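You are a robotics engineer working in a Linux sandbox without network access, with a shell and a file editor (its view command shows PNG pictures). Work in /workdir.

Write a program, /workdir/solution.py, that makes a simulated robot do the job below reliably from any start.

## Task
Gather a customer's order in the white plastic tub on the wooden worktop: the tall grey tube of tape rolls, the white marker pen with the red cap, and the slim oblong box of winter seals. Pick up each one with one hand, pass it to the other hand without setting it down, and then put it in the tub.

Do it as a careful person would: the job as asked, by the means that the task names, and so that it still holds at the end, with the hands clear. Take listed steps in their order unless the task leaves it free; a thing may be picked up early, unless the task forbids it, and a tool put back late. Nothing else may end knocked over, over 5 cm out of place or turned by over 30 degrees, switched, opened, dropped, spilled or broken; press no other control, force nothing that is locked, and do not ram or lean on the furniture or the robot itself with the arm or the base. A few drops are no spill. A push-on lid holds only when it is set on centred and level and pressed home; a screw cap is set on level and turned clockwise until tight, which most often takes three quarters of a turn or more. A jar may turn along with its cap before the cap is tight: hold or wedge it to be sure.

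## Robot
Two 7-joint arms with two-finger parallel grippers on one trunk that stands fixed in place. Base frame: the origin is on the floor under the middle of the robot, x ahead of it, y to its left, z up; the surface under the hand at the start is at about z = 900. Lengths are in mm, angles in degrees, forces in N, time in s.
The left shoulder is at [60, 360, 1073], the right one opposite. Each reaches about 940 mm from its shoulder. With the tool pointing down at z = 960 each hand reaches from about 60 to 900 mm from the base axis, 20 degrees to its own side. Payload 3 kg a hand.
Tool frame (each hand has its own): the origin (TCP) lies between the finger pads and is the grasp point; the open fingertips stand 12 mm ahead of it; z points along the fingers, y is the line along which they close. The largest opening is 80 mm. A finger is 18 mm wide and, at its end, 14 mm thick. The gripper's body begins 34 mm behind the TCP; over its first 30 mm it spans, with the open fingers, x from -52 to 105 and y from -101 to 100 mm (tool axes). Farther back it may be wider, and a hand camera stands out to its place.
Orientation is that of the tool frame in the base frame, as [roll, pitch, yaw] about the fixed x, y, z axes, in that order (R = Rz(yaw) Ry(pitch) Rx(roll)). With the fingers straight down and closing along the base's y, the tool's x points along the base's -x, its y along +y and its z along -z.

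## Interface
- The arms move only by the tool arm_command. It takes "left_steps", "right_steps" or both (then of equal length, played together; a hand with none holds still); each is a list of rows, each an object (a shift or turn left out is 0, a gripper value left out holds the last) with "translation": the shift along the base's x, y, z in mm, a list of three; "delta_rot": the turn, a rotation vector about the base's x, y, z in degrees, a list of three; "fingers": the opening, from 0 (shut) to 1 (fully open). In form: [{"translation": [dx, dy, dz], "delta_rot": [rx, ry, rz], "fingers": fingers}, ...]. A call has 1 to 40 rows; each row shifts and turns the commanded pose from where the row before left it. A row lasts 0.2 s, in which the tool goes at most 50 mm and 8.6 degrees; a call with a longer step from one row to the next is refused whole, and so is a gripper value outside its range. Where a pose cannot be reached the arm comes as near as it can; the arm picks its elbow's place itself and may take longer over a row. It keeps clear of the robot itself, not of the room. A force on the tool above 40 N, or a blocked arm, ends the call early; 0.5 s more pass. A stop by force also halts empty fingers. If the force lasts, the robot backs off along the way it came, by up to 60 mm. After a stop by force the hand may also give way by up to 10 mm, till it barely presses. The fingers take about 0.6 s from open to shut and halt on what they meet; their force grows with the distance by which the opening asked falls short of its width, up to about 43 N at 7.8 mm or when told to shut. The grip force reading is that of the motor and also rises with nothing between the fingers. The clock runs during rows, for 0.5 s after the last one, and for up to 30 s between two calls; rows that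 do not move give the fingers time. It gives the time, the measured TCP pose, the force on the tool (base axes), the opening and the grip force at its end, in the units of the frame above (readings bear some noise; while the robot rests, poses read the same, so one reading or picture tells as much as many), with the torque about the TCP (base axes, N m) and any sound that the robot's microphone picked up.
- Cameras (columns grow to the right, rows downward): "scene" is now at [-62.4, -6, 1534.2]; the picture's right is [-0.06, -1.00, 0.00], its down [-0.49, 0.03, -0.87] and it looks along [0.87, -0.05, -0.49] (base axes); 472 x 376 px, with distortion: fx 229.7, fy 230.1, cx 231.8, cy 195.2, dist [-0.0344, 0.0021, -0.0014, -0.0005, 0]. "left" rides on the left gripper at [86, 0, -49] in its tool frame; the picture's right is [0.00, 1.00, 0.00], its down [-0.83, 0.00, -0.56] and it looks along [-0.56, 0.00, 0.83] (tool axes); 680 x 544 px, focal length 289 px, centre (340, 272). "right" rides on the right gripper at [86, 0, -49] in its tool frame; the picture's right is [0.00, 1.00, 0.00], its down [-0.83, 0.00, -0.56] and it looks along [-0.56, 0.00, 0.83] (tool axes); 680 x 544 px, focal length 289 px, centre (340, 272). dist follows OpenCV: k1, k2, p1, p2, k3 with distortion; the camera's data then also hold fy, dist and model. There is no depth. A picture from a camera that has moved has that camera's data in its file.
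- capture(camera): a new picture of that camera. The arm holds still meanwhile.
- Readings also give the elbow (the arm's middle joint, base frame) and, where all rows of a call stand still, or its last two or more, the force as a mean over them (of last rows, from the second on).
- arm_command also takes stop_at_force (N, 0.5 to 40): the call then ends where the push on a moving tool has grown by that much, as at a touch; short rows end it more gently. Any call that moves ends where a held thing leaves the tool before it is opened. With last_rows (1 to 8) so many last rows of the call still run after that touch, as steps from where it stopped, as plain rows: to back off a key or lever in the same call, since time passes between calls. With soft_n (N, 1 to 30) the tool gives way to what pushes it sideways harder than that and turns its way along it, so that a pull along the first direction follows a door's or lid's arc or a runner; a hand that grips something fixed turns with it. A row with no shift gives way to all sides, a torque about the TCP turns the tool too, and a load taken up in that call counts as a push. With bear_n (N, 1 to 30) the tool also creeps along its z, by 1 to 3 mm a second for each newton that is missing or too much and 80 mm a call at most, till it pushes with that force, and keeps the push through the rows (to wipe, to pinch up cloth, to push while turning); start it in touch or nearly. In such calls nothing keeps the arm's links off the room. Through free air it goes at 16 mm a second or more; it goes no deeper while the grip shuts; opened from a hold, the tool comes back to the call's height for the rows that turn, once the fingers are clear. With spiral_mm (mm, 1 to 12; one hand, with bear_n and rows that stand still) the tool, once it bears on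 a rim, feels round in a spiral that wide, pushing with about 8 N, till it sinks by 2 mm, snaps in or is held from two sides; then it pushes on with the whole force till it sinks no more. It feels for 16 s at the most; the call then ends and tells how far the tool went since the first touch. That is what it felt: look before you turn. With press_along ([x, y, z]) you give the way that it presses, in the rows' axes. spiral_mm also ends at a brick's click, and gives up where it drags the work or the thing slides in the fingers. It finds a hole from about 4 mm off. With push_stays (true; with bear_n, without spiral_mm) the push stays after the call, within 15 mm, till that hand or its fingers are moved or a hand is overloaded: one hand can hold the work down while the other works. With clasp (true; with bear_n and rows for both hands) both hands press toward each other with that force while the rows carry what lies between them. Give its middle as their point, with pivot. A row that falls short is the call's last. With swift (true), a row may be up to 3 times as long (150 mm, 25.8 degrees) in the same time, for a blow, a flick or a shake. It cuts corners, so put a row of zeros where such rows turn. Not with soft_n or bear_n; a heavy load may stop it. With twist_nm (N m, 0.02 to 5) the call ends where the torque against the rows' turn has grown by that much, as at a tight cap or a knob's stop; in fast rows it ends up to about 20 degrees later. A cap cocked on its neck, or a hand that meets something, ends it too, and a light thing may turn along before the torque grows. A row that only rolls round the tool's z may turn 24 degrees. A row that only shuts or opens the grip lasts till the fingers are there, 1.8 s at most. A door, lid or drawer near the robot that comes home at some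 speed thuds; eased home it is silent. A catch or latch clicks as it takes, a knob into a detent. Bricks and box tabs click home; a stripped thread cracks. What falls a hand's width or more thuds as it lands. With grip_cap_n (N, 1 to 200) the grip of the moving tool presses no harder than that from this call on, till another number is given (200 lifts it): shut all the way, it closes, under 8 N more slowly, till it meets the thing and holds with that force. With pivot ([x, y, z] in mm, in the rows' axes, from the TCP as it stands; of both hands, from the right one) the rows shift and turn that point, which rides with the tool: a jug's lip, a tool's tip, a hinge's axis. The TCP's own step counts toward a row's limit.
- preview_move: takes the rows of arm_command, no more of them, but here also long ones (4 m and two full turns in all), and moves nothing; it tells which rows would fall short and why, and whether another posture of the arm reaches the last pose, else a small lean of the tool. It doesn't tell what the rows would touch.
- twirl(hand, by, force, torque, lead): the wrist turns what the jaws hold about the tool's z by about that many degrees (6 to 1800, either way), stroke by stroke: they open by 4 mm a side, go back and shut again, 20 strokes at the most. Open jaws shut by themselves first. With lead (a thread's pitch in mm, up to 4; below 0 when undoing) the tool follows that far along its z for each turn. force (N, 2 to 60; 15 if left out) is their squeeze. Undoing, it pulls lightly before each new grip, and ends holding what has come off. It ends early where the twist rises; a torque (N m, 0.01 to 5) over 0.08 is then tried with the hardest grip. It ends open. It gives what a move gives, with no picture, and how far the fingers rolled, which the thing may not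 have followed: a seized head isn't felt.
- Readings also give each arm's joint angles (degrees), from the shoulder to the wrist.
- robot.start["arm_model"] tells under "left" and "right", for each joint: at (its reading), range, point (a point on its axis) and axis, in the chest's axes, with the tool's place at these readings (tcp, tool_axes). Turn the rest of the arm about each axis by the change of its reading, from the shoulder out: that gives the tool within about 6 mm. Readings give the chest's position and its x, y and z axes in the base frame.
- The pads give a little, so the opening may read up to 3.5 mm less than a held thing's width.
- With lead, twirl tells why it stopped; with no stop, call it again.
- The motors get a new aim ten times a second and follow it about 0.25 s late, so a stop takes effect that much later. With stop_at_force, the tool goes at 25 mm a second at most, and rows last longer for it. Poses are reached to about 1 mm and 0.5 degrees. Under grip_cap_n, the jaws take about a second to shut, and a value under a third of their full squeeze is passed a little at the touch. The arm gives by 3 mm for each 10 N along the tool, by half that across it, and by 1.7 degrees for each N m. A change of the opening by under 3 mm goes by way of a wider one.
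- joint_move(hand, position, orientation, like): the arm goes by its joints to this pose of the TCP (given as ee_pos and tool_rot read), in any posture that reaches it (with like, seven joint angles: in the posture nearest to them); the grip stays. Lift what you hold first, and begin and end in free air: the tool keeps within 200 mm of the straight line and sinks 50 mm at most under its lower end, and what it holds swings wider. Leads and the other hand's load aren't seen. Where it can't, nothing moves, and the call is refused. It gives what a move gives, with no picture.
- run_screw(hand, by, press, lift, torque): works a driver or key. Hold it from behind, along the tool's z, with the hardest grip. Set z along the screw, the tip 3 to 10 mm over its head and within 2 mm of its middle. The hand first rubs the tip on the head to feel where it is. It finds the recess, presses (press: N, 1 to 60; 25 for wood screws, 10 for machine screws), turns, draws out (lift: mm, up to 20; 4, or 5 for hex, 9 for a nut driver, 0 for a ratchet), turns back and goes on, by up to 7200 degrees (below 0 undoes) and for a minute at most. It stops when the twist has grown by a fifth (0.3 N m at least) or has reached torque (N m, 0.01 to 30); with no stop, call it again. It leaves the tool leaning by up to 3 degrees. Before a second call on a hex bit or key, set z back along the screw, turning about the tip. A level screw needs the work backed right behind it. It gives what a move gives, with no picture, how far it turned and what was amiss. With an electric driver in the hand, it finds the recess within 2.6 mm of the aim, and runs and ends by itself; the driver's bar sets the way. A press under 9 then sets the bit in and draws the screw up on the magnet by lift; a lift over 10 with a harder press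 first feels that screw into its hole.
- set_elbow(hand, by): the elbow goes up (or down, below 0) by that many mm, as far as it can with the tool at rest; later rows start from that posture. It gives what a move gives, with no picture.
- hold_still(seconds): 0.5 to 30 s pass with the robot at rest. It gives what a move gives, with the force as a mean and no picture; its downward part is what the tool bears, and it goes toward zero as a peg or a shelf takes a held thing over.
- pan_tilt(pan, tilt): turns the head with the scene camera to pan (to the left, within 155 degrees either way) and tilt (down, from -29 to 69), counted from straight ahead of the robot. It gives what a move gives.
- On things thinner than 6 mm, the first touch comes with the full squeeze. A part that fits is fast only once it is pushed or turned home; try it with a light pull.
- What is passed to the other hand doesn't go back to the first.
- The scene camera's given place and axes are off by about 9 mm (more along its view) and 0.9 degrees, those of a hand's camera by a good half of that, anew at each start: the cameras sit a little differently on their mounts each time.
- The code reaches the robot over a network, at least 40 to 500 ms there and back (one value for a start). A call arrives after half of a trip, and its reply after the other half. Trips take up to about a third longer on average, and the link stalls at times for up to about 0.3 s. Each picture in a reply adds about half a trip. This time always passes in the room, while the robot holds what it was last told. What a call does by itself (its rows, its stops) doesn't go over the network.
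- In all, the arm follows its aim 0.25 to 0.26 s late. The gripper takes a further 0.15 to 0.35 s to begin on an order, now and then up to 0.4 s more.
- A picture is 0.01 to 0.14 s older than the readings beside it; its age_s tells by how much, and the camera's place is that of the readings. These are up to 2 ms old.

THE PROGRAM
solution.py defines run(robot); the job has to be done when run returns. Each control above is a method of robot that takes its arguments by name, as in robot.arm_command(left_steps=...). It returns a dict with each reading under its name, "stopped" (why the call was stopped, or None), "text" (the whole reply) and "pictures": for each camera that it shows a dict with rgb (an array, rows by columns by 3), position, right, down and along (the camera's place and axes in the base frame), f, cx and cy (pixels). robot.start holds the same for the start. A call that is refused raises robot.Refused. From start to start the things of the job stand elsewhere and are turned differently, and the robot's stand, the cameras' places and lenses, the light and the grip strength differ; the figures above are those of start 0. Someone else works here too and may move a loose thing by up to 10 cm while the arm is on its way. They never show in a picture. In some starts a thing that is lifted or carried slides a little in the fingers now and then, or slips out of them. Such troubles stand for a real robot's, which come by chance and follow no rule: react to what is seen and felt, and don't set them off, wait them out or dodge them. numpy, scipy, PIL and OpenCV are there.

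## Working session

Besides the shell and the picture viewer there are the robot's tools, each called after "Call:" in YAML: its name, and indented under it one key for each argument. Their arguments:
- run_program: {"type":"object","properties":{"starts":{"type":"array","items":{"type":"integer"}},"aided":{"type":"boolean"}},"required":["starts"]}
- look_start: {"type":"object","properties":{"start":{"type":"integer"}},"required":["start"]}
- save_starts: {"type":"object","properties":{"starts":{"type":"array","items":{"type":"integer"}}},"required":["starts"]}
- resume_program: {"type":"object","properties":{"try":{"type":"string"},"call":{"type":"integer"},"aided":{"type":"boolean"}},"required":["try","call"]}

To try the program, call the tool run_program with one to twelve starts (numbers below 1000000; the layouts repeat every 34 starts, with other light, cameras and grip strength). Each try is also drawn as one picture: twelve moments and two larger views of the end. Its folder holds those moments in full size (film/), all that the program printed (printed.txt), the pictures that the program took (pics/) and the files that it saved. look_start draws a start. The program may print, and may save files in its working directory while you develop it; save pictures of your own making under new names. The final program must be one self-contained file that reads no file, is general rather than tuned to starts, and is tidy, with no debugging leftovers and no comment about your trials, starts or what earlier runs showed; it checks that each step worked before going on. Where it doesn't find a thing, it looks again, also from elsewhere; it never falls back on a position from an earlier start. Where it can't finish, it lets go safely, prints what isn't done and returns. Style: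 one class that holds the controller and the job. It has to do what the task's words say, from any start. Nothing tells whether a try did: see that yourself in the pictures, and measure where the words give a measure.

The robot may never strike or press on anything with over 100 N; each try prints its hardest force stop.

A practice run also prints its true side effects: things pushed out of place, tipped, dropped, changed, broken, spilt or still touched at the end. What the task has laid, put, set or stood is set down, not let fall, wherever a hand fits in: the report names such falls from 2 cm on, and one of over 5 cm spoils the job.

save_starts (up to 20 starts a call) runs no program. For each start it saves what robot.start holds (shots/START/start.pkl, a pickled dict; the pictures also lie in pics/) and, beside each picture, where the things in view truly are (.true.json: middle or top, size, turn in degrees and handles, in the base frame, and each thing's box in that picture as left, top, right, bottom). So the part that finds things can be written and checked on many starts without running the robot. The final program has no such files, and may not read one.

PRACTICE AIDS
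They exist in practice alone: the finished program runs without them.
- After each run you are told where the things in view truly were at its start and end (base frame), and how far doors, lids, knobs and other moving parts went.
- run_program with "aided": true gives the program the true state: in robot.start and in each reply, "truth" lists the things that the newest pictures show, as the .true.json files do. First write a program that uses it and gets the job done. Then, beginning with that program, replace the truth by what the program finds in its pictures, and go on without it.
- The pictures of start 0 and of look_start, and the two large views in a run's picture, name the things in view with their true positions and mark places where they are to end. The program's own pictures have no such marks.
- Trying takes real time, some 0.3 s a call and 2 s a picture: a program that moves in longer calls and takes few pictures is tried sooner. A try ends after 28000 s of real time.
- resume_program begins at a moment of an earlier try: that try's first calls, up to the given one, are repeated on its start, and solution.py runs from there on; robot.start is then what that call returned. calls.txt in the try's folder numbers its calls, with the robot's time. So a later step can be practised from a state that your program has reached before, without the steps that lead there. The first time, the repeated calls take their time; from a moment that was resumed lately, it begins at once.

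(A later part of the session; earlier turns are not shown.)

```bash
cd /workdir; cat src/4_plan.py
```

```text
    # ------------------------------------------------------------ planning

    def carried(self):
        return self.measured[self.held.hand] @ self.held.pose

    def room(self, points, ignore=None):
        """Distance from points to the wall, the tub and the things at rest."""
        result = self.worktop[1][0] - points[..., 0]
        low = points[..., 2] < RIM + 160
        near, nearest = points[low], result[low]
        for name, pose in self.places.items():
            if name == "tub":
                nearest = np.minimum(nearest, tub_distance(pose, near))
            elif name != ignore:
                nearest = np.minimum(nearest, distance(SHAPES[name], transform(inverse(pose), near)))
        result[low] = nearest
        return result

    def arm_room(self, hand, tools, gap, ignore=None, leeway=1.0):
        """Least clearance of a hand and its arm, and the arm's posture.

        The fingers may come down to the worktop, and their clearance counts `leeway` times.
        """
        arm, local = posture(hand, tools), hand_points(gap)
        points, fingers = transform(tools, local), local[:, 2] > -33.0
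        room = self.room(points, ignore)
        room = np.where(fingers, leeway * room, np.minimum(room, points[..., 2] - TOP))
        links = np.minimum(self.room(arm.balls, ignore), arm.balls[..., 2] - TOP) - arm.radii
        return np.minimum(room.min(axis=-1), links.min(axis=-1)), arm

    def apart(self, hand, tools, gap, others, other_gap):
        """Least distance between the hands, and that between the links of the arms."""
        between = inverse(others) @ tools
        hands = hand_distance(hand_parts(other_gap), transform(between, hand_points(gap))).min(axis=-1)
        arm, other = posture(hand, tools), posture(OTHER[hand], others)
        spans = np.linalg.norm(arm.balls[..., None, :] - other.balls[..., None, :, :], axis=-1)
        links = (spans - arm.radii[:, None] - other.radii).min(axis=(-1, -2))
        for balls, pose in ((arm.balls, others), (other.balls, tools)):
            to_hand = hand_distance(hand_parts(FULL_GAP), transform(inverse(pose), balls)) - arm.radii
            links = np.minimum(links, to_hand.min(axis=-1))
        return hands, links

    def bad_landing(self, points, avoid_tub=True):
        """Cost of the places where a thing would land if it slipped out at these points."""
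        cost = ramp(points[..., 0] - self.worktop[0][0], 190, 60) + (points[..., 2] - TOP) / 120
        if avoid_tub and "tub" in self.places:
            from_tub = np.linalg.norm(points[..., :2] - self.places["tub"][:2, 3], axis=-1)
            cost = cost + 2 * np.minimum(ramp(from_tub, 230, 150), 2)
        return cost

    def plan_grasp(self, name, hand):
        """Chooses how a hand takes a thing off the worktop, near one end of it.

        Where the arm cannot reach otherwise, the hand comes askew and the jaws turn the thing.
        """
        thing, solid = self.places[name], SHAPES[name]
        points = surface(solid, 9.0)
        top = transform(thing, points)[:, 2].max()
        upright = abs(thing[2, 2]) > 0.7
        across = thing[:3, 1] if upright else unit(np.cross(thing[:3, 2], UP))
        width = np.ptp(transform(thing, points) @ across)
        gap = min(width + 40, FULL_GAP)
        on_edge = name == "box" and width < 30
        base = shift(*thing[:3, 3]) @ turn("z", np.degrees(np.arctan2(across[0], -across[1])))
        any_side = upright and name == "tube"
        reach = 0.0 if upright else 30.0 if name == "tube" else solid.half[2] - 26
        tips = hand_points(gap)[hand_points(gap)[:, 2] > 0]

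        def grasps(p):
            heading, along, depth, pitch, roll, skew = p.T
            heading = heading if any_side else 180 * np.round(heading / 180)
            square = base @ turn("z", heading) @ turn("x", 180) @ shift(along * reach)
            tools = square @ turn("z", skew) @ turn("y", pitch) @ turn("x", roll)
            lowest = (transform(tools, tips)[..., 2] - tools[:, 2, 3:]).min(axis=1)
            square[:, 2, 3] = tools[:, 2, 3] = np.maximum(top - depth, TOP + 1.8 - lowest)
            return tools, inverse(square @ turn("y", pitch)) @ thing

        def ease(p):
            _, along, depth, pitch, roll, skew = p.T
            tools, _ = grasps(p)
            arm = posture(hand, tools)
            askew = np.hypot(roll, skew)
            overlap = top - tools[:, 2, 3] - 12 * tools[:, 2, 2]
            lean = 0.0 if upright else -12 * np.sign(along)
            cost = (arm.strain + arm.roll_strain + 0.3 * ramp(np.abs(arm.roll), 0, 150)
                    + ramp(np.abs(pitch - lean), 0, 30) + 10 * ramp(np.abs(pitch), 55, 60)
                    + 2 * ramp(askew, 0, 30 if on_edge else 12) + 10 * ramp(askew, 42, 46)
                    + 2 * ramp(overlap, min(top - TOP - 3, 32), min(top - TOP - 6.5, 20))
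                    + ramp(depth, 22, 24))
            if not upright:
                cost += 2 * ramp(np.abs(along), 0.95, 0.5) + 2 * ramp(np.abs(along), 1.0, 1.3)
            return cost

        def cost(p):
            tools, _ = grasps(p)
            way = tools[:, None] @ shift(z=np.array([0.0, -25.0, -HOVER]))
            room, arm = self.arm_room(hand, way, gap, ignore=name)
            local = transform(inverse(way[:, :2]) @ thing, points)
            parts = hand_parts(gap)
            jaws = hand_distance(parts[:4], local).min(axis=(1, 2))
            palm = hand_distance(parts[4:], local[:, 0]).min(axis=1)
            return (ease(p) + arm.strain[:, 2] + arm.roll_strain[:, 2] + tight(room.min(axis=1), 22, 6)
                    + tight(jaws, min((gap - width) / 2 - 2, 10), 3) + tight(palm, 8, 3))

        guesses = self.rng.uniform((-180, -1.2, 10, -55, -42, -30), (180, 1.2, 22, 55, 42, 30), (9000, 6))
        guesses[::2, 4:] *= self.rng.uniform(0, 0.4, (4500, 1))
        best, least = minimise(cost, promising(ease, guesses, 700), self.rng, rounds=6, count=120)
        tools, holds = grasps(best[None])
        return SimpleNamespace(name=name, hand=hand, tool=tools[0], hold=holds[0], gap=gap, width=width, cost=least)

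    def put_cost(self, name, hand, things, holds, easing):
        """Cost of setting a thing down in the tub at these poses, and the tool's ways down to them.

        On the way down the thing leans towards the hand by up to `easing` more, to spare the reach.
        """
        solid = SHAPES[name]
        foot = things @ shift(z=solid.half[2])
        axis = unit(np.cross(foot[:, :3, 3] - SHOULDER[hand], UP))
        way = np.stack([lowered(turned(foot, spin(axis * (easing * share)[:, None])) @ shift(z=-solid.half[2]),
                                solid, FLOOR + share * (RIM + 22 - FLOOR)) for share in (1.0, 0.7, 0.35, 0.0)], axis=1)
        load = self.room(transform(way[:, 1:], surface(solid, 12.0 if name == "pen" else 18.0)), name).min(axis=-1)
        way = way @ inverse(holds)[:, None]
        tools, width = way[:, -1], 2 * solid.half[1]
        closed, arm = self.arm_room(hand, way[:, 1:], width, name, 1.8)
        away = moved(tools, 25 * unit(UP - tools[:, :3, 2]))
        opened, _ = self.arm_room(hand, np.stack([tools, away], axis=1), width + RELEASE, name, 1.8)
        hover = posture(hand, way[:, 0])
        return (tight(np.minimum(closed.min(axis=1), opened.min(axis=1)), 16, 5)
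                + tight(load[:, :2].min(axis=1), 11, 4) + tight(load[:, 2], 7 if name == "pen" else 11, 3)
                + hover.strain + hover.roll_strain + arm.strain[:, 0] / 2), way

    def plan_put(self, name, hand, hold=None, like=None):
        """Chooses where a thing is set down in the tub and, unless given, how the hand holds it.

        Tube and box are stood on end, the tube far off; the pen is leant into a corner.
        With `like`, an earlier plan is adjusted where that will do.
        """
        solid, tub = SHAPES[name], self.places["tub"]
        outward = unit((tub[:3, 3] - SHOULDER[hand]) * (1, 1, 0))
        bearing = np.degrees(np.arctan2(outward[1], outward[0]))
        corners, sparse = corners_of(solid), surface(solid, 45.0)
        diagonals = DIAGONALS[:, :2] @ tub[:2, :2].T

        def puts(p):
            x, y, lean_x, lean_y, heading, angle, depth, _ = p.T
            offset = -16 * np.sin(np.radians(angle)) * (name == "box")
            holds = turn("y", angle) @ shift(-offset, 0, solid.half[2] - depth)
            if hold is not None:
                holds = np.broadcast_to(hold, holds.shape)
            things = (shift(tub[0, 3] + x, tub[1, 3] + y) @ spin(np.c_[-lean_y, lean_x, 0 * x])
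                      @ turn("z", bearing + heading) @ turn("y", 180) @ shift(z=-solid.half[2]))
            return lowered(things, solid, FLOOR), holds

        def ease(p):
            foot, lean, (angle, depth, easing) = p[:, :2], p[:, 2:4], p.T[5:]
            things, holds = puts(p)
            tools, tilt = things @ inverse(holds), np.linalg.norm(lean, axis=1)
            arm = posture(hand, tools)
            cost = arm.strain + arm.roll_strain + 0.3 * ramp(np.abs(arm.roll), 0, 150) + ramp(np.abs(easing), 0, 25)
            cost += tight(-beyond_wall(tub, (things @ shift(z=solid.half[2]))[:, :3, 3]), 14, 8) + ramp(tilt, 40, 43)
            if name == "tube":
                cost += 2 * ramp(tilt, 0, 8) + 10 * ramp(tilt, 11, 13) + 2.5 - foot @ outward[:2] / 25
            elif name == "pen":
                amiss = (ramp(np.linalg.norm(foot[:, None] - PEN_FOOT * diagonals, axis=-1), 2, 10)
                         + ramp(np.linalg.norm(lean[:, None] - PEN_LEAN * diagonals, axis=-1), 1, 4)).min(axis=1)
                cost += 10 * amiss / (amiss + 10)
            else:
                edgewise, flatwise = np.degrees(np.arcsin(np.abs(things[:, 2, :2]))).T
                cost += ramp(edgewise, 2, 16) + ramp(flatwise, 0, 4)
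            for spot in self.blocked:
                cost += 3 * ramp(np.linalg.norm(tools[:, :2, 3] - spot, axis=1), 50, 15)
            if hold is None:
                cost += ramp(angle, 0, 45) + ramp(angle, 0, -25) + 10 * ramp(np.abs(angle), 58, 62)
                cost += ramp(depth, 18, 10) + ramp(depth, 18, 20) + 10 * ramp(depth, 7, 5)
            return cost

        def rough(p):
            things, holds = puts(p)
            load = self.room(transform(things, sparse), name).min(axis=1)
            body = self.room(transform(things @ inverse(holds), hand_points(20.0)[::5]), name).min(axis=1)
            return ease(p) + tight(load, 8, -2) + tight(body, 16, 2)

        def cost(p):
            things, holds = puts(p)
            palm = hand_distance(hand_parts(FULL_GAP)[4:], transform(holds, corners)).min(axis=1)
            return ease(p) + tight(palm, 9, 4) * (hold is None) + self.put_cost(name, hand, things, holds, p[:, 7])[0]

        def plan(guesses, cost):
            best, least = minimise(cost, guesses, self.rng, rounds=9, count=100)
            things, holds = puts(best[None])
            _, way = self.put_cost(name, hand, things, holds, best[None, 7])
            return SimpleNamespace(thing=things[0], hold=holds[0], way=way[0], choice=best, cost=least)

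        if like is not None:
            spread = np.array([6.0, 6, 3, 3, 5, 1, 1, 3])
            adjusted = plan(like.choice + self.rng.normal(size=(100, 8)) * spread,
                            lambda p: cost(p) + 0.05 * np.sum(((p - like.choice) / spread) ** 2, axis=1))
            if adjusted.cost < min(like.cost + 4, INFEASIBLE):
                return adjusted
        count = 24000
        guesses = self.rng.uniform((-90, -90, -6, -6, -180, -50, 8, 0), (90, 90, 6, 6, 180, 58, 19, 25), (count, 8))
        guesses[::2, 4] *= 0.3
        if name != "tube":
            along = np.radians(bearing + guesses[:, 4:5] - (0, 90))
            guesses[:, 2:4] = 0.3 * guesses[:, 2:4] + np.cos(along) * 35 * self.rng.uniform(-1, 1, (count, 1)) ** 3
        if name == "pen":
            corner = diagonals[self.rng.integers(4, size=count // 2)]
            guesses[:count // 2, :4] = np.c_[PEN_FOOT * corner, PEN_LEAN * corner] + self.rng.normal(size=(count // 2, 4)) * (3, 3, 1.5, 1.5)
        things, holds = puts(guesses)
        strain = np.maximum(posture(hand, things @ inverse(holds)).strain, 10) + self.rng.uniform(size=count)
        return plan(promising(rough, guesses[np.argsort(strain)[:count // 2]], 500), cost)

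    def plan_packing(self, name):
        """Chooses a grasp for one hand and a put for the other, leaving room for the things to come."""
        tub, trial = self.places["tub"], copy(self)

        def effort(grasp):
            beyond_tub = SIDE[grasp.hand] * (grasp.tool - tub)[1, 3] < 0
            return grasp.cost + beyond_tub + 15 * (self.givers.get(grasp.name, grasp.hand) != grasp.hand)

        trial.places, grasps = dict(self.places), []
        for each in sorted(ORDER, key=lambda each: each != name):
            if each in self.places and each not in self.packed:
                both = [trial.plan_grasp(each, hand) for hand in OTHER]
                grasps.append([grasp for grasp in both if effort(grasp) < min(map(effort, both)) + 12])
                del trial.places[each]
        choices, best = sorted(product(*grasps), key=lambda choice: sum(map(effort, choice))), None
        for attempt, choice in enumerate(islice(cycle(choices), 3 * len(choices))):
            trial.places, puts = dict(self.places), []
            for grasp in choice:
                puts.append(trial.plan_put(grasp.name, OTHER[grasp.hand]))
                trial.places[grasp.name] = settled(grasp.name, puts[-1].thing, tub)
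            total = sum(map(effort, choice)) + puts[0].cost + sum(min(put.cost, 40) for put in puts[1:])
            if best is None or total < best.total:
                best = SimpleNamespace(total=total, grasp=choice[0], puts=puts)
            if max(put.cost for put in best.puts) < 5 + 0.6 * attempt:
                break
        return best.grasp, best.puts[0]

    def plan_pass(self, hold, gap):
        """Chooses where the hands meet, and how the taker comes at the free end to get `hold`."""
        name, giver = self.held.name, self.held.hand
        taker, solid = OTHER[giver], SHAPES[name]
        if self.held.pose[:3, 3] @ self.held.pose[:3, 2] > 0:
            self.held.pose = self.held.pose @ turn("y", 180)  # the free end is the one at -z
        release = min(self.gap[giver] + RELEASE, FULL_GAP)
        rolls = np.arange(0.0, 361.0, 180.0 if name == "box" else 10.0)
        grips = turn("z", rolls) @ inverse(hold)
        between = self.held.pose @ grips
        way = np.stack([between, between @ shift(z=-25.0), shift(z=25.0) @ between], axis=1)
        crowding = tight(hand_distance(hand_parts(release), transform(way, hand_points(gap))).min(axis=(1, 2)), 30, 8)
        points = surface(solid, 26.0)
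        towards = -90.0 * SIDE[taker]

        def meetings(p):
            x, y, z, heading, pitch, roll, relative = p.T
            things = shift(x, y, z) @ turn("z", towards + heading) @ turn("y", 90 + pitch) @ turn("z", roll)
            k = np.round(relative % 360 / rolls[1]).astype(int)
            return things, things @ inverse(self.held.pose), things @ grips[k], k

        def ease(p):
            things, givers, takers, k = meetings(p)
            cost = crowding[k] + 1.5 * self.bad_landing(things[:, :3, 3])
            for hand, tools, weight in ((giver, givers, 2.0), (taker, takers, 0.8)):
                arm = posture(hand, tools)
                sight = unit(things[:, :3, 3] - transform(tools, CAMERA_AT[None])[:, 0])
                cost += arm.strain + arm.roll_strain + 0.3 * ramp(np.abs(arm.roll), 0, 150)
                cost += weight * np.minimum(ramp(sight[:, 2], -0.75, -0.3), 2)
                ground = things[:, 0, 3] + sight[:, 0] * (things[:, 2, 3] - TOP) / np.maximum(-sight[:, 2], 0.3)
                cost += weight * np.minimum(ramp(ground - self.worktop[0][0], 120, 20), 2)
            return cost + np.linalg.norm(rotvec_between(self.tool[giver], givers), axis=1) / 200

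        def cost(p):
            things, givers, takers, _ = meetings(p)
            load = transform(things, points)
            least = np.minimum(self.room(load), load[..., 2] - TOP).min(axis=1)
            total = ease(p)
            for hand, tools, opening in ((giver, givers, release), (taker, takers, gap)):
                room, arm = self.arm_room(hand, tools[:, None] @ shift(z=np.array([0.0, -HOVER])), opening)
                least = np.minimum(least, room.min(axis=1))
                total += (arm.strain + arm.roll_strain)[:, 1] / 2
            links = self.apart(taker, takers, gap, givers, release)[1]
            below = np.c_[things[:, :2, 3], np.full(len(p), TOP + 10)]
            return total + tight(least, 45, 15) + tight(links, 50, 15) + ramp(self.room(below), 100, 40).clip(0, 2)

        near = self.worktop[0][0]
        guesses = self.rng.uniform((near + 60, -330, TOP + 80, -70, -55, -180, 0),
                                   (near + 300, 330, TOP + 300, 70, 55, 180, 360), (20000, 7))
        best, least = minimise(cost, promising(ease, guesses, 300), self.rng, rounds=8, count=100)
        _, givers, takers, k = meetings(best[None])
        return SimpleNamespace(giver=givers[0], taker=takers[0], grip=grips[k[0]], cost=least)

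    def plan_aside(self):
        """Chooses a tool pose at which the carried thing rests on a free part of the worktop."""
        hand, hold, solid = self.held.hand, self.held.pose, SHAPES[self.held.name]
        down = turn("y", 180)
        axis = (down @ hold)[:3, 2]
        level = turned(down, spin(swing(axis, np.sign(axis[2]) * UP if abs(axis[2]) > 0.6 else unit(axis * (1, 1, 0)))))
        (near, right), (_, left) = self.worktop
        x, y, heading = self.rng.uniform((near + 90, right + 150, -180), (near + 350, left - 150, 180), (1500, 3)).T
        things = lowered(shift(x, y) @ turn("z", heading) @ level @ hold, solid, TOP)
        tools = things @ inverse(hold)
        room, arm = self.arm_room(hand, tools, FULL_GAP)
        around = self.room(transform(things, corners_of(solid))).min(axis=1)
        return tools[np.argmin(arm.strain + arm.roll_strain + tight(room, 30, 8) + ramp(around, 140, 50)
                               + self.bad_landing(things[:, :3, 3]) + ramp(SIDE[hand] * y, 0, -200))]

    def plan_view(self, hand, side):
        """Chooses a tool pose whose camera looks steeply into the tub from one side."""
        middle = np.r_[self.places["tub"][:2, 3], FLOOR]
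        x, y, z, heading, pitch = self.rng.uniform((-260, 0, 200, -90, -40), (60, 160, 360, 90, 20), (3000, 5)).T
        tools = shift(*(middle + np.c_[x, side * y, z]).T) @ turn("z", heading) @ turn("y", 180 + pitch)
        sight = unit(middle - transform(tools, CAMERA_AT[None])[:, 0])
        room, arm = self.arm_room(hand, tools, FULL_GAP)
        aim = dot(sight, tools[:, :3, :3] @ CAMERA_ALONG)[:, 0]
        return tools[np.argmin(arm.strain + arm.roll_strain + tight(room, 60, 25) + ramp(aim, 0.97, 0.9)
                               + ramp(sight[:, 2], -0.97, -0.85) + ramp(side * sight[:, 1], -0.25, -0.1))]

    def plan_path(self, hand, goal, gap):
        """A clear way to a pose: away from the start, across while turning, and in to the goal."""
        start, other = self.tool[hand], OTHER[hand]
        first = posture(hand, start).roll
        first += 360 * np.round((self.joints[hand][6] - first) / 360)
        last = posture(hand, goal).roll
        tilt = swing(start[:3, 2], goal[:3, 2])
        load = np.empty((0, 3))
        if self.carries(hand):
            load = transform(self.held.pose, surface(SHAPES[self.held.name], 18.0))

        def paths(p, ends, middle):
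            vias = []
            for pose, (rise, draw, back) in ((start, np.abs(p.T[:3])), (goal, np.abs(p.T[3:]))):
                inward = unit((SHOULDER[hand] - pose[:3, 3]) * (1, 1, 0))
                vias.append(pose[:3, 3] + np.outer(rise, UP) + np.outer(draw, inward) - np.outer(back, pose[:3, 2]))
            few, many = np.arange(1, ends + 1) / ends, np.arange(1, middle + 1) / middle
            legs = ((start[:3, 3], vias[0], np.r_[0, few]), (vias[0], vias[1], many), (vias[1], goal[:3, 3], few))
            points = np.concatenate([np.reshape(a, (-1, 1, 3)) + (b - a)[:, None] * t[:, None] for a, b, t in legs], 1)
            share = np.r_[np.zeros(ends + 1), many, np.ones(ends)]
            tools = moved(spin(np.outer(share, tilt)) @ moved(start, -start[:3, 3]), points)
            roll = np.unwrap(posture(hand, tools).roll, period=360)
            roll += first - roll[:, :1]
            extra = first + share * (last - first) - roll
            extra -= extra[:, :1]
            return tools @ turn("z", -SIDE[hand] * extra)

        def rooms(tools):
            room, arm = self.arm_room(hand, tools, gap)
            points = transform(tools, np.vstack([hand_points(gap)[:40], load]))
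            room = np.minimum(room, np.minimum(self.room(points), points[..., 2] - TOP).min(axis=-1))
            room = np.minimum(room, np.minimum(*self.apart(hand, tools, gap, self.measured[other], self.gap[other])))
            if len(load):
                local = transform(inverse(self.measured[other]) @ tools, load)
                room = np.minimum(room, hand_distance(hand_parts(self.gap[other]), local).min(axis=-1))
            elif self.held:
                local = transform(inverse(self.carried()) @ tools, hand_points(gap))
                room = np.minimum(room, distance(SHAPES[self.held.name], local).min(axis=-1))
            return room, arm.strain

        def cost(p):
            tools = paths(p, 2, 12)
            room, strain = rooms(tools)
            wanted = np.minimum(room[:, [0, -1]].min(axis=1), 30.0)
            total = np.linalg.norm(np.diff(tools[..., :3, 3], axis=1), axis=-1).sum(axis=1) / 250
            total += 3 * ramp(room, 45, 15).clip(0, 3).mean(axis=1) + 3 * ramp(room.min(axis=1) - wanted, -2, -10)
            total += np.maximum(strain.max(axis=1) - strain[:, [0, -1]].max(axis=1), 0)
            if len(load):
                total += self.bad_landing((tools @ self.held.pose)[..., :3, 3], not self.held.passed).mean(axis=1)
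            return total

        guesses = self.rng.uniform(0, 1, (50, 6)) ** 3 * (220, 160, 120, 220, 160, 120)
        guesses[0] = 0
        best, _ = minimise(cost, guesses, self.rng, rounds=2, count=25)
        tools = paths(best[None], 3, 24)
        room, _ = rooms(tools)
        if room.min() < min(room[0, 0] - 3, room[0, -1] - 3, 8):
            raise RuntimeError(f"no clear way for the {hand} hand")
        return list(tools[0, 1:])
```

```bash
cd /workdir; cat src/5_move.py src/6_job.py
```

```text
    # ------------------------------------------------------------ moving

    def rows(self, hand, poses, step, angle=7.5):
        """Rows of arm_command along poses, and the pose at which each ends."""
        rows, ends, now = [], [], self.tool[hand]
        for pose, following in zip(poses, list(poses[1:]) + [None]):
            if following is not None and close(now, following, step, angle):
                continue
            offset, rotvec = (pose - now)[:3, 3], rotvec_between(now, pose)
            count = int(max(np.linalg.norm(offset) / step, np.linalg.norm(rotvec) / angle)) + 1
            for k in range(1, count + 1):
                rows.append({"translation": (offset / count).tolist(), "delta_rot": (rotvec / count).tolist()})
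                ends.append(moved(turned(now, spin(rotvec * k / count)), offset * k / count))
            now = pose
        return rows, ends

    def command(self, hand, rows, end, **options):
        """Runs rows; tells whether they ran to their end. Raises if the carried thing is gone."""
        reply = self.robot.arm_command(**{f"{hand}_steps": rows}, **options)
        stopped = reply["stopped"]
        if stopped and self.held and "left the tool" in stopped:
            reply = self.robot.hold_still(seconds=0.5)
        self.read(reply)
        arrived = close(self.measured[hand], end, 5.0, 2.0) and not stopped
        self.tool[hand] = end if arrived else self.measured[hand]
        if self.held and self.gap[self.held.hand] < 8:
            name, self.held = self.held.name, None
            raise RuntimeError(f"the {name} slipped out")
        return not stopped

    def follow(self, hand, poses, step=40.0, gap=None, **options):
        """Moves along poses; tells whether nothing stopped the hand."""
        rows, ends = self.rows(hand, poses, step)
        if gap is not None:
            rows[0]["fingers"] = gap / FULL_GAP
        for k in range(0, len(rows), 40):
            if not self.command(hand, rows[k:k + 40], ends[k:k + 40][-1], **options):
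                return False
        return True

    def feel(self, hand, poses, step=5.0):
        """Moves slowly along poses, and stops at a touch."""
        return self.follow(hand, poses, step, stop_at_force=4.0)

    def trim(self, hand, goal):
        """Takes out the small error that is left at the end of a move."""
        error = (goal - self.measured[hand])[:3, 3]
        if np.linalg.norm(error) > 0.8:
            self.follow(hand, [moved(self.tool[hand], error)])

    def set_gap(self, hand, gap):
        self.command(hand, [{"fingers": min(gap / FULL_GAP, 1.0)}], self.tool[hand])

    def reachable(self, hand, poses):
        rows, _ = self.rows(hand, poses, 150.0, 16.0)
        return "fall short" not in self.robot.preview_move(**{f"{hand}_steps": rows[:40]})["text"]

    def travel(self, hand, goal, gap=None):
        """Goes to a pose through free air; empty jaws open to `gap` on the way."""
        gap, step = (None, 32.0) if self.carries(hand) else (gap, 48.0)
        for _ in range(3):
            if close(self.measured[hand], goal, 4.0, 2.0):
                break
            path = self.plan_path(hand, goal, max(gap or 0.0, self.gap[hand]))
            if self.reachable(hand, path):
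                self.follow(hand, path, step, gap)
            self.raise_elbow(hand)
        if not close(self.measured[hand], goal, 8.0, 4.0):
            raise RuntimeError(f"the {hand} hand cannot get where it should")
        if gap is not None and abs(gap - self.gap[hand]) > 3:
            self.set_gap(hand, gap)

    def raise_elbow(self, hand):
        """Brings an elbow that has swung aside back to the top, where the plans expect it."""
        astray = posture(hand, self.measured[hand]).balls[0] - self.elbow[hand]
        if np.linalg.norm(astray) > 70 and astray[2] > 8:
            self.read(self.robot.set_elbow(hand=hand, by=float(astray[2])))

    def unwind(self, hand):
        """High up in free air, undoes a twist of the upper arm against the shoulder."""
        third, fourth = self.joints[hand][2:4]
        if abs(third) > 45 and not self.carries(hand):
            pose = self.measured[hand]
            self.read(self.robot.joint_move(
                hand=hand, position=pose[:3, 3].tolist(),
                orientation=Rotation.from_matrix(pose[:3, :3]).as_euler("xyz", True).tolist(),
                like=[0.0, 5.0, 0.0, fourth, 0.0, 90.0, float(posture(hand, pose).roll)]))
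            self.tool[hand] = self.measured[hand]

    def touch_down(self, hand, goal):
        """Lowers the carried thing the last bit to a goal until it bears on what is under it."""
        self.feel(hand, [moved(goal, -16 * UP)], 2.0)
        for _ in range(4):
            self.command(hand, [{"translation": [0, 0, -0.7]}] + 3 * [{"translation": [0, 0, 0]}],
                         moved(self.tool[hand], -0.7 * UP))
            if self.force[hand][2] > 1.5:
                break

    def let_go(self, hand):
        """Opens the jaws and draws them off the thing."""
        self.held = None
        self.set_gap(hand, self.gap[hand] + RELEASE)
        clear = moved(self.tool[hand], 40 * unit(UP - self.tool[hand][:3, 2]))
        self.follow(hand, [clear], 8.0)
        self.follow(hand, [moved(clear, 50 * unit(UP - 0.5 * clear[:3, 2]))], 25.0)

    def set_down(self):
        """Lowers the carried thing straight onto what is under it, and lets go."""
        hand = self.held.hand
        goal = lowered(self.carried(), SHAPES[self.held.name], TOP) @ inverse(self.held.pose)
        if goal[2, 3] + 10 > self.tool[hand][2, 3] or self.feel(hand, [moved(goal, 10 * UP)]):
            self.touch_down(hand, goal)
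        self.let_go(hand)

    def side_pose(self, hand, x, y, z, heading=0.0):
        """A pose with the fingers down, given for the left hand and mirrored for the right."""
        return shift(x, SIDE[hand] * y, z) @ turn("z", SIDE[hand] * heading) @ turn("y", 180)

    def park(self, hand):
        self.travel(hand, self.side_pose(hand, 610, 520, TOP + 350), FULL_GAP)
        self.unwind(hand)

    def spread_hands(self, *spot):
        """Takes each hand to its own side, first the one that reaches farther across."""
        for hand in sorted(OTHER, key=lambda hand: SIDE[hand] * self.measured[hand][1, 3]):
            self.travel(hand, self.side_pose(hand, *spot), FULL_GAP)

    def watch_tub(self, hand, way):
        """Puts the free hand where it sees into the tub and is clear of the other's way."""
        x, y = self.places["tub"][0, 3], SIDE[hand] * self.places["tub"][1, 3]
        for aside, ahead in product((270, 330, 390, 450), np.minimum(x - 60, (660, 600, 540))):
            pose = self.side_pose(hand, ahead, y + aside, TOP + 350, np.degrees(np.arctan2(-aside, x - ahead)))
            room = np.min(self.apart(OTHER[hand], way, FULL_GAP, pose, FULL_GAP))
            if room > 50 and posture(hand, pose).strain < 0.7:
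                self.travel(hand, pose, FULL_GAP)
                return

    # ------------------------------------------------------------ the job

    def find_worktop(self):
        self.measure_worktop([self.view_of(hand, self.robot.start["pictures"][hand]) for hand in OTHER])
        for _ in range(2):
            if self.worktop is None:
                self.wood = {}
                for hand in OTHER:
                    self.follow(hand, [moved(self.tool[hand], (30, 0, 50))])
                self.measure_worktop([self.look(hand) for hand in OTHER])
        if self.worktop is None:
            raise RuntimeError("the worktop is not seen")

    def survey(self, wanted):
        """Looks over the worktop from one place after another until the wanted things are found."""
        for spot in VIEWPOINTS:
            self.spread_hands(*spot)
            views = [self.look(hand) for hand in OTHER]
            self.recheck(views)
            for name in ("tub",) + ORDER:
                if name in self.places and name not in self.packed or self.held and self.held.name == name:
                    continue
                fit = self.search(name, views)
                if fit:
                    self.packed.discard(name)
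                    self.note_place(name, fit.pose)
            if all(name in self.places for name in wanted):
                return
        if "tub" not in self.places:
            raise RuntimeError("the tub is not seen")
        self.look_into_tub([name for name in wanted if name not in self.places])

    def look_into_tub(self, names):
        """Looks for things in the tub from close above it."""
        hand, views = "left" if self.places["tub"][1, 3] > 0 else "right", []
        self.park(OTHER[hand])
        for side in (-1, 1):
            self.travel(hand, self.plan_view(hand, side), FULL_GAP)
            views.append(self.look(hand))
        for name in names:
            self.confirm(name, views)

    def confirm(self, name, views):
        """Counts a thing as packed if the views show it in the tub."""
        fit = self.search_tub(name, views, self.places.get(name))
        if fit:
            self.places[name] = fit.pose
            self.packed.add(name)
            self.unconfirmed.discard(name)

    def pick(self, name):
        grasp, put = self.plan_packing(name)
        if max(grasp.cost, put.cost) > INFEASIBLE:
            raise RuntimeError(f"the {name} cannot be taken and put in the tub from where it is")
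        hand = grasp.hand
        self.park(OTHER[hand])
        for _ in range(3):
            self.travel(hand, grasp.tool @ shift(z=-HOVER), grasp.gap)
            before = dict(self.places)
            self.recheck([self.look(hand)])
            if self.places.keys() != before.keys():
                raise RuntimeError("something has been moved")
            if all(close(before[each], self.places[each], 8.0 if each == name else 20.0, 10.0) for each in before):
                break
            grasp = self.plan_grasp(name, hand)
            if grasp.cost > INFEASIBLE:
                raise RuntimeError(f"the {name} has been moved out of reach")
        else:
            raise RuntimeError(f"the {name} does not stay where it is")
        tool = self.places[name] @ inverse(before[name]) @ grasp.tool
        self.follow(hand, [tool @ shift(z=-55.0)], 20.0)
        self.feel(hand, [tool])
        if not close(self.measured[hand], tool, 5.0, 3.0):
            self.follow(hand, [tool @ shift(z=-HOVER)], 20.0)
            raise RuntimeError(f"the way to the {name} is not free")
        self.trim(hand, tool)
        self.set_gap(hand, 0.0)
        if abs(self.gap[hand] - grasp.width) > 7:
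            self.set_gap(hand, grasp.gap)
            self.follow(hand, [tool @ shift(z=-HOVER)], 20.0)
            raise RuntimeError(f"the {name} is not in the jaws")
        del self.places[name]
        self.held = SimpleNamespace(name=name, hand=hand, pose=grasp.hold, passed=False, put=put)
        self.follow(hand, [moved(self.tool[hand], 35 * unit(2 * UP - tool[:3, 2]))], 12.0)
        self.measure_hold([self.look(hand)])
        if distance(SHAPES[name], (inverse(self.held.pose) @ shift(z=4.0))[:3, 3]) > 0:
            self.set_down()
            raise RuntimeError(f"the {name} has slid to the fingertips")

    def hand_over(self):
        held = self.held
        giver, taker = held.hand, OTHER[held.hand]
        width = 2 * SHAPES[held.name].half[1]
        gap = min(width + 34, FULL_GAP)
        meeting = self.plan_pass(held.put.hold, gap)
        if meeting.cost > INFEASIBLE:
            raise RuntimeError(f"the hands have no room to pass the {held.name}")
        self.travel(giver, meeting.giver)
        self.travel(taker, meeting.taker @ shift(z=-HOVER), gap)
        try:
            for _ in range(4):
                if not self.measure_hold([self.look(hand) for hand in OTHER]):
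                    raise RuntimeError(f"the {held.name} is not made out in the jaws")
                goal = self.carried() @ meeting.grip
                if close(self.measured[taker], goal, 4.0, 5.0):
                    break
                if self.apart(taker, goal, gap, self.measured[giver], self.gap[giver] + RELEASE)[0] < 4 \
                        or not close(meeting.taker, goal, 30.0, 15.0):
                    raise RuntimeError(f"the {held.name} has shifted in the jaws")
                behind = (inverse(goal) @ self.tool[taker])[2, 3]
                if behind < -45:
                    self.follow(taker, [goal @ shift(z=-45.0)], 15.0)
                if not self.feel(taker, [goal]):
                    raise RuntimeError(f"the way to the {held.name} is not free")
            self.set_gap(taker, 0.0)
            if abs(self.gap[taker] - width) > 7:
                self.set_gap(taker, gap)
                raise RuntimeError(f"the {taker} hand has missed the {held.name}")
        except RuntimeError:
            self.follow(taker, [self.tool[taker] @ shift(z=-40.0)], 15.0)
            raise
        held.pose = inverse(self.measured[taker]) @ self.carried()
        held.hand, held.passed = taker, True
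        self.givers[held.name] = giver
        self.set_gap(giver, self.gap[giver] + RELEASE)
        self.follow(giver, [self.tool[giver] @ shift(z=-HOVER)], 18.0)

    def put(self):
        held = self.held
        name, hand = held.name, held.hand
        self.park(OTHER[hand])
        for attempt in range(4):
            if "tub" not in self.places:
                self.survey(["tub"])
                self.park(OTHER[hand])
            plan = held.put = self.plan_put(name, hand, held.pose, held.put)
            if plan.cost > INFEASIBLE:
                raise RuntimeError(f"the {name} does not go into the tub as it is held")
            if attempt and close(self.tool[hand], plan.way[0], 25.0, 12.0):
                break
            self.travel(hand, plan.way[0])
            self.watch_tub(OTHER[hand], plan.way)
            views = [self.look(each) for each in OTHER]
            self.measure_hold(views)
            self.recheck(views)
        else:
            raise RuntimeError(f"the {name} does not come to rest over the tub")
        self.travel(hand, plan.way[0])
        final = plan.way[-1]
        self.feel(hand, list(plan.way[1:-1]) + [moved(final, 10 * UP)])
        if self.measured[hand][2, 3] - final[2, 3] > 25:
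            self.blocked.append(final[:2, 3])
            self.follow(hand, [pose for pose in plan.way[::-1] if pose[2, 3] > self.measured[hand][2, 3] - 5], 12.0)
            raise RuntimeError(f"the way into the tub is not free for the {name}")
        self.touch_down(hand, final)
        self.places[name], self.blocked = settled(name, self.carried(), self.places["tub"]), []
        self.packed.add(name)
        self.unconfirmed.add(name)
        self.let_go(hand)
        self.confirm(name, [self.look(each) for each in OTHER])

    def set_aside(self):
        """Sets the carried thing down on a free part of the worktop, or else where it is."""
        hand = self.held.hand
        try:
            self.park(OTHER[hand])
            self.travel(hand, moved(self.plan_aside(), 50 * UP))
        finally:
            if self.held:
                self.set_down()

    def pack(self, name):
        """Takes one thing through its steps, and tries again or starts over where one goes wrong."""
        stuck = 0
        for attempt in range(8):
            try:
                if self.held and (stuck > 2 or self.held.name != name):
                    self.set_aside()
                if not self.held:
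                    if attempt or len(self.places) <= len(ORDER):
                        self.survey(("tub",) + ORDER)
                    if name not in self.places or name in self.packed:
                        return
                    self.pick(name)
                if not self.held.passed:
                    self.hand_over()
                self.put()
                return
            except (RuntimeError, self.robot.Refused) as trouble:
                print(f"Setback with the {name}: {trouble}.")
                stuck = stuck + 1 if self.held else 0

    def check_result(self):
        """Empties the hands, looks that nothing is left outside the tub, and leaves them high above it."""
        if self.held:
            self.set_aside()
        if self.packed & self.unconfirmed and "tub" in self.places:
            self.look_into_tub(self.packed & self.unconfirmed)
        self.survey(["tub"])

    def report(self):
        faults = []
        for name in ORDER:
            if name not in self.packed:
                faults.append(f"the {name} is not in the tub")
            elif name not in self.givers:
                faults.append(f"the {name} got into the tub without being passed")
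            elif name in self.unconfirmed:
                faults.append(f"the {name} was set down in the tub but is not made out there")
        print("Not done: " + "; ".join(faults) + "." if faults else "All three things were passed and are in the tub.")

    def do_job(self):
        for _ in range(3):
            try:
                if self.worktop is None:
                    self.find_worktop()
                for name in ORDER:
                    if name not in self.packed:
                        self.pack(name)
                self.check_result()
                if len(self.packed) == len(ORDER):
                    break
            except (RuntimeError, self.robot.Refused) as trouble:
                print(f"Setback: {trouble}.")
        self.report()


def run(robot):
    OrderPacker(robot).do_job()
```

```bash
cd /workdir; cat dev/hooks.py dev/build.py dev/t_iou.py dev/t_cands.py dev/t_search.py dev/t_pen.py; ls runs
```

```text
# ================= development hooks =================
import pickle, time, traceback
from copy import deepcopy
np.set_printoptions(suppress=True, precision=1, linewidth=200)
NM = {'tape tube': 'tube', 'white tub': 'tub', 'marker pen': 'pen', 'half-size winter seal box': 'box'}


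class Spy:
    def __init__(s, robot):
        s.r, s.Refused, s.start, s.time, s.truth, s.npic, s.last = robot, robot.Refused, robot.start, 0, {}, 0, robot.start
        s.note(robot.start); s.calls = 0; s.joints = []

    def note(s, r):
        s.time = r.get('time', s.time)
        s.seen = {NM[t['name']]: t for t in r.get('truth') or [] if t['name'] in NM}
        s.truth.update(s.seen)

    def __getattr__(s, k):
        def f(**kw):
            r = getattr(s.r, k)(**kw); s.calls += 1
            if k == 'capture':
                s.note(r); s.npic += 1
            elif k == 'preview_move':
                if 'fall short' in r['text']: log('PREVIEW', r['text'][:400])
            else:
                s.time = r.get('time', s.time); s.last = r
                for h in OTHER:
                    if h + '_steps' in kw or kw.get('hand') == h:
                        s.joints.append((h, r[h + '_ee_pos'], r[h + '_tool_rot'], r[h + '_joint angles'], r[h + '_elbow']))
                if k in ('set_elbow', 'joint_move'): log(k, kw.get('hand'), kw.get('by'), r[kw['hand'] + '_joint angles'])
                if r['stopped']: log('STOP', r['stopped'][:110], [r[h + '_ft_force'] for h in OTHER if h + '_steps' in kw])
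            return r
        return f


LOG = []
def log(*a):
    LOG.append(f'{SPY.time:6.1f} c{SPY.calls:<3} ' + ' '.join(str(x) for x in a))
    open('log.txt', 'a').write(LOG[-1] + '\n')


class Dev(OrderPacker):
    shots = []

    def err(s, name, pose):
        t = SPY.truth.get(name)
        if not t: return ''
        d = pose[:3, 3] - t['centre']
        if name == 'tub': d[2] = 0; e = (np.degrees(np.arctan2(pose[1, 0], pose[0, 0])) - t['yaw'] + 45) % 90 - 45
        elif name == 'tube': e = np.degrees(np.arccos(abs(pose[2, 2]))) - min(t['tilt'], 180 - t['tilt'])
        else: e = (np.degrees(np.arctan2(pose[1, 2], pose[0, 2])) - t['yaw'] + 90) % 180 - 90
        return f'err {d} {e:.0f}' + (' BIG' if np.linalg.norm(d) > 7 else '')

    def view_of(s, hand, picture):
        v = super().view_of(hand, picture)
        v.id = len(s.shots)
        s.shots.append(dict(hand=hand, picture={k: (cv2.imencode('.png', x)[1] if k == 'rgb' else x) for k, x in picture.items()}, truth=deepcopy(SPY.truth),
                            state=s.state()))
        return v

    def state(s):
        return deepcopy({k: x for k, x in s.__dict__.items() if k not in ('robot', 'rng', 'events')})

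    def event(s, kind, views, **kw):
        s.events.append(dict(kind=kind, views=[v.id for v in views], state=s.state(), truth=deepcopy(SPY.truth), **kw))

    def calibrate(s, hand, picture):
        super().calibrate(hand, picture)
        if hand not in s.mount: log('CALIBRATION FAILED', hand)

    def search(s, name, views, around=None):
        s.event('search', views, name=name, around=around); s.quiet = True
        f = super().search(name, views, around); s.quiet = False
        s.events[-1]['fit'] = f
        log('search' if around is None else '  near', name, [v.id for v in views], *((f'q{f.quality:.2f} s{f.seen:.2f}', f.pose[:3, 3], s.err(name, f.pose)) if f else ('none',)))
        return f

    def search_tub(s, name, views, *a):
        s.event('search_tub', views, name=name, args=a); s.quiet = True
        f = super().search_tub(name, views, *a); s.quiet = False
        s.events[-1]['fit'] = f
        t = SPY.truth.get(name, {})
        log('in tub', name, [v.id for v in views], *((f'q{f.quality:.2f} s{f.seen:.2f}', f.pose[:3, 3], s.err(name, f.pose)) if f else ('none',)), t.get('tilt'), t.get('foot_top_z'))
        return f

    def recheck(s, views):
        s.event('recheck', views); return super().recheck(views)

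    def measure_hold(s, views):
        s.event('hold', views); b = s.held.pose
        r = super().measure_hold(views)
        s.events[-1]['pose'] = s.carried()
        d = s.held.pose @ inverse(b)
        log('hold', r, 'change', d[:3, 3], rotvec_between(np.eye(4), d))
        return r

    quiet = False
    def fit(s, name, views, *a, **k):
        f = super().fit(name, views, *a, **k)
        if not s.quiet: log('  fit', name, [v.id for v in views], f'q{f.quality:.2f} s{f.seen:.2f}', s.err(name, f.pose))
        return f

    def plan_grasp(s, name, hand):
        g = super().plan_grasp(name, hand)
        log('plan_grasp' if s is MAIN else '    try grasp', name, hand, f'{g.cost:.1f}', g.tool[:3, 3], 'z', g.tool[:3, 2] * 100); return g

    def plan_put(s, name, hand, *a, **k):
        g = super().plan_put(name, hand, *a, **k)
        log('plan_put' if s is MAIN else '    try put', name, hand, f'{g.cost:.1f}', g.choice); return g

    def plan_packing(s, name):
        g, p = super().plan_packing(name)
        log('packing', name, g.hand, f'{g.cost:.1f} {p.cost:.1f}', p.choice); return g, p

    def plan_pass(s, *a):
        g = super().plan_pass(*a)
        log('plan_pass', f'{g.cost:.1f}', g.giver[:3, 3], g.giver[:3, 2] * 100, g.taker[:3, 3], g.taker[:3, 2] * 100); return g

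    def set_gap(s, hand, gap):
        try: super().set_gap(hand, gap)
        finally: log('gap', hand, f'{gap:.0f} ->', s.gap[hand], 'F', SPY.last[hand + '_ft_force'], 'at', s.measured[hand][:3, 3])


def staged(k):
    def f(s, *a, **kw):
        log('==', k, *[x for x in a if isinstance(x, (str, tuple))])
        try: return getattr(OrderPacker, k)(s, *a, **kw)
        except Exception as e:
            log('!!', k, repr(e)); raise
    return f
for k in ('survey', 'pick', 'hand_over', 'put', 'set_aside', 'look_into_tub', 'set_down', 'check_result'):
    if hasattr(OrderPacker, k): setattr(Dev, k, staged(k))


def run(robot):
    global SPY, MAIN
    SPY = Spy(robot); Dev.shots = []
    MAIN = P = Dev(SPY); P.events = []
    try:
        P.do_job()
    except Exception:
        print(traceback.format_exc()[-900:]); log(traceback.format_exc())
    finally:
        pickle.dump(dict(shots=Dev.shots, events=P.events, joints=SPY.joints), open('dump.pkl', 'wb'))
        print('time', SPY.time, 'pics', SPY.npic, 'calls', SPY.calls, 'cpu', round(time.process_time()))
import glob,sys
src=''.join(open(f).read() for f in sorted(glob.glob('/workdir/src/*.py')))
open('/workdir/dev/prog.py','w').write(src)
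if len(sys.argv)>1:
    if sys.argv[1]=='dev': src+=open('/workdir/dev/hooks.py').read()
    open('/workdir/solution.py','w').write(src)
from replay import *
def overlap(name,pose,views,masks,ring=14):
    solid=SHAPES[name]; grown=Solid(np.add(solid.half,ring),solid.corner and solid.corner+ring)
    hit=own=union=0
    for v,m in zip(views,masks):
        r=np.zeros_like(m); paint(r,v,transform(pose,corners_of(grown)),0.5,0); paint(r,v,transform(pose,corners_of(solid)),1,0)
        F=np.clip(v.layers[...,3]/0.1-0.5,0,1); ok=m==1
        hit+=F[ok&(r==1)].sum(); own+=(ok&(r==1)).sum(); union+=F[ok&(r==0.5)].sum()
    return hit/(own+1), hit/(own+union+1)
rows=[]; cur=None
for c in pickle.load(open('c1.pkl','rb'))+pickle.load(open('c2.pkl','rb')):
    if cur!=c['run']: D=load(c['run']); cur=c['run']
    P=packer(c['state']); vs=[view(D,i) for i in c['views']]
    for n,fits in c['cands'].items():
        ms=[P.visible(v,n) for v in vs]; t=c['truth'].get(n); best=None
        for f in fits:
            if f.seen<0.3: continue
            E=np.linalg.norm(f.pose[:3,3]-t['centre']) if t else 999
            rows.append((n,'true' if E<11 else 'near' if E<45 else 'false',f.quality,f.seen,*overlap(n,f.pose,vs,ms),E,c['run'][-11:],c['views'],f.pose[:3,3]))
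pickle.dump(rows,open('rows.pkl','wb'))
for n in ORDER:
    for kind,rev,k in (('true',False,8),('near',True,5),('false',True,10)):
        print(n,kind,sum(r[0]==n and r[1]==kind for r in rows))
        for r in sorted((r for r in rows if r[0]==n and r[1]==kind),key=lambda r:r[5],reverse=rev)[:k]: print('   q%.2f s%.2f fill%.2f iou%.2f E%.0f'%r[2:7],*r[7:])
"""collect candidates for every recorded survey"""
from replay import *
out=[]
for run in sorted(sum((glob.glob(f'/workdir/runs/{p}*') for p in sys.argv[2:]),[])):
    D=load(run); done=[]
    for e in D['events']:
        if e['kind']!='search' or e.get('around',1) is not None or e['name']=='tub' or e['views'] in done: continue
        if len(done)>7: break
        done.append(e['views'])
        P=packer(e['state']); vs=[view(D,i) for i in e['views']]
        if 'tub' not in P.places: continue
        t=e['truth']
        intub=[n for n in ORDER if n in t and np.linalg.norm(np.subtract(t[n]['centre'],t['tub']['centre'])[:2])<105]
        if len(intub)==3 and len(done)>2: continue
        P.packed=set(intub); P.places={n:p for n,p in P.places.items() if n=='tub' or n in intub and np.linalg.norm(p[:3,3]-t[n]['centre'])<30}
        P.packed&=set(P.places)
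        c={}
        for n in ORDER:
            P.search(n,vs); c[n]=P.cands
        out.append(dict(run=run,views=e['views'],state={k:x for k,x in P.__dict__.items() if k not in('cands','rng')},truth=t,cands=c,intub=intub))
    print(run,len(out),flush=True)
pickle.dump(out,open(sys.argv[1],'wb'))
"""re-run the whole-worktop searches of recorded runs"""
from replay import *
import os
for run in sorted(sum((glob.glob(f'/workdir/runs/{p}*') for p in sys.argv[1:]),[])):
    D=load(run)
    for e in D['events']:
        if e['kind']!='search' or e['around'] is not None: continue
        if os.environ.get('N') and e['name']!=os.environ['N']: continue
        P=packer(e['state']); vs=[view(D,i) for i in e['views']]; n=e['name']
        f=P.search(n,vs); t=e['truth'].get(n); o=e.get('fit')
        d=lambda f: 'none' if not f else f'q{f.quality:.2f} s{f.seen:.2f} '+(f'e{np.linalg.norm((f.pose[:3,3]-t["centre"])[:2]):.0f}' if t else str(f.pose[:3,3]))
        print(run[-12:],e['views'],n,'packed' if n in P.packed else '','new',d(f),'| old',d(o),flush=True)
from replay import *
import re
for run in sorted(sum((glob.glob(f'/workdir/runs/{p}*') for p in sys.argv[1:]),[])):
    L=[l for l in open(run+'/log.txt') if 'plan_put pen' in l]
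    if not L: continue
    D=load(run); c=np.array(re.search(r'\[(.*)\]',L[-1]).group(1).split(),float)
    e=[e for e in D['events'] if e['kind']=='hold' and e['state']['held'].name=='pen'][-1]
    h=inverse(e['state']['held'].pose)
    t=D['shots'][-1]['truth']; d=np.subtract(t['pen']['centre'],t['tub']['centre'])
    print(run[-8:],L[-1].split()[4:6],f'foot {np.hypot(*c[:2]):.0f} lean {np.hypot(*c[2:4]):.0f} depth {67.5+h[2,3]:.0f} angle {np.degrees(np.arccos(h[2,2])):.0f} | final r {np.hypot(*d[:2]):.0f} z {t["pen"]["centre"][2]}',t['pen']['foot_top_z'],'hold err',e['pose'][:3,3]-e['truth']['pen']['centre'])
003_start0
004_start16
005_start50
005_start84
006_start84
007_start16
007_start17
007_start19
007_start22
007_start5
007_start50
008_start16
008_start17
008_start22
008_start50
009_start23
009_start28
009_start29
009_start7
009_start9
010_start23
011_start23
012_start21
012_start25
012_start28
012_start29
012_start7
012_start9
013_start28
014_start35
014_start36
014_start37
014_start38
014_start40
014_start42
014_start44
014_start45
014_start46
014_start47
014_start48
014_start49
015_start7
```

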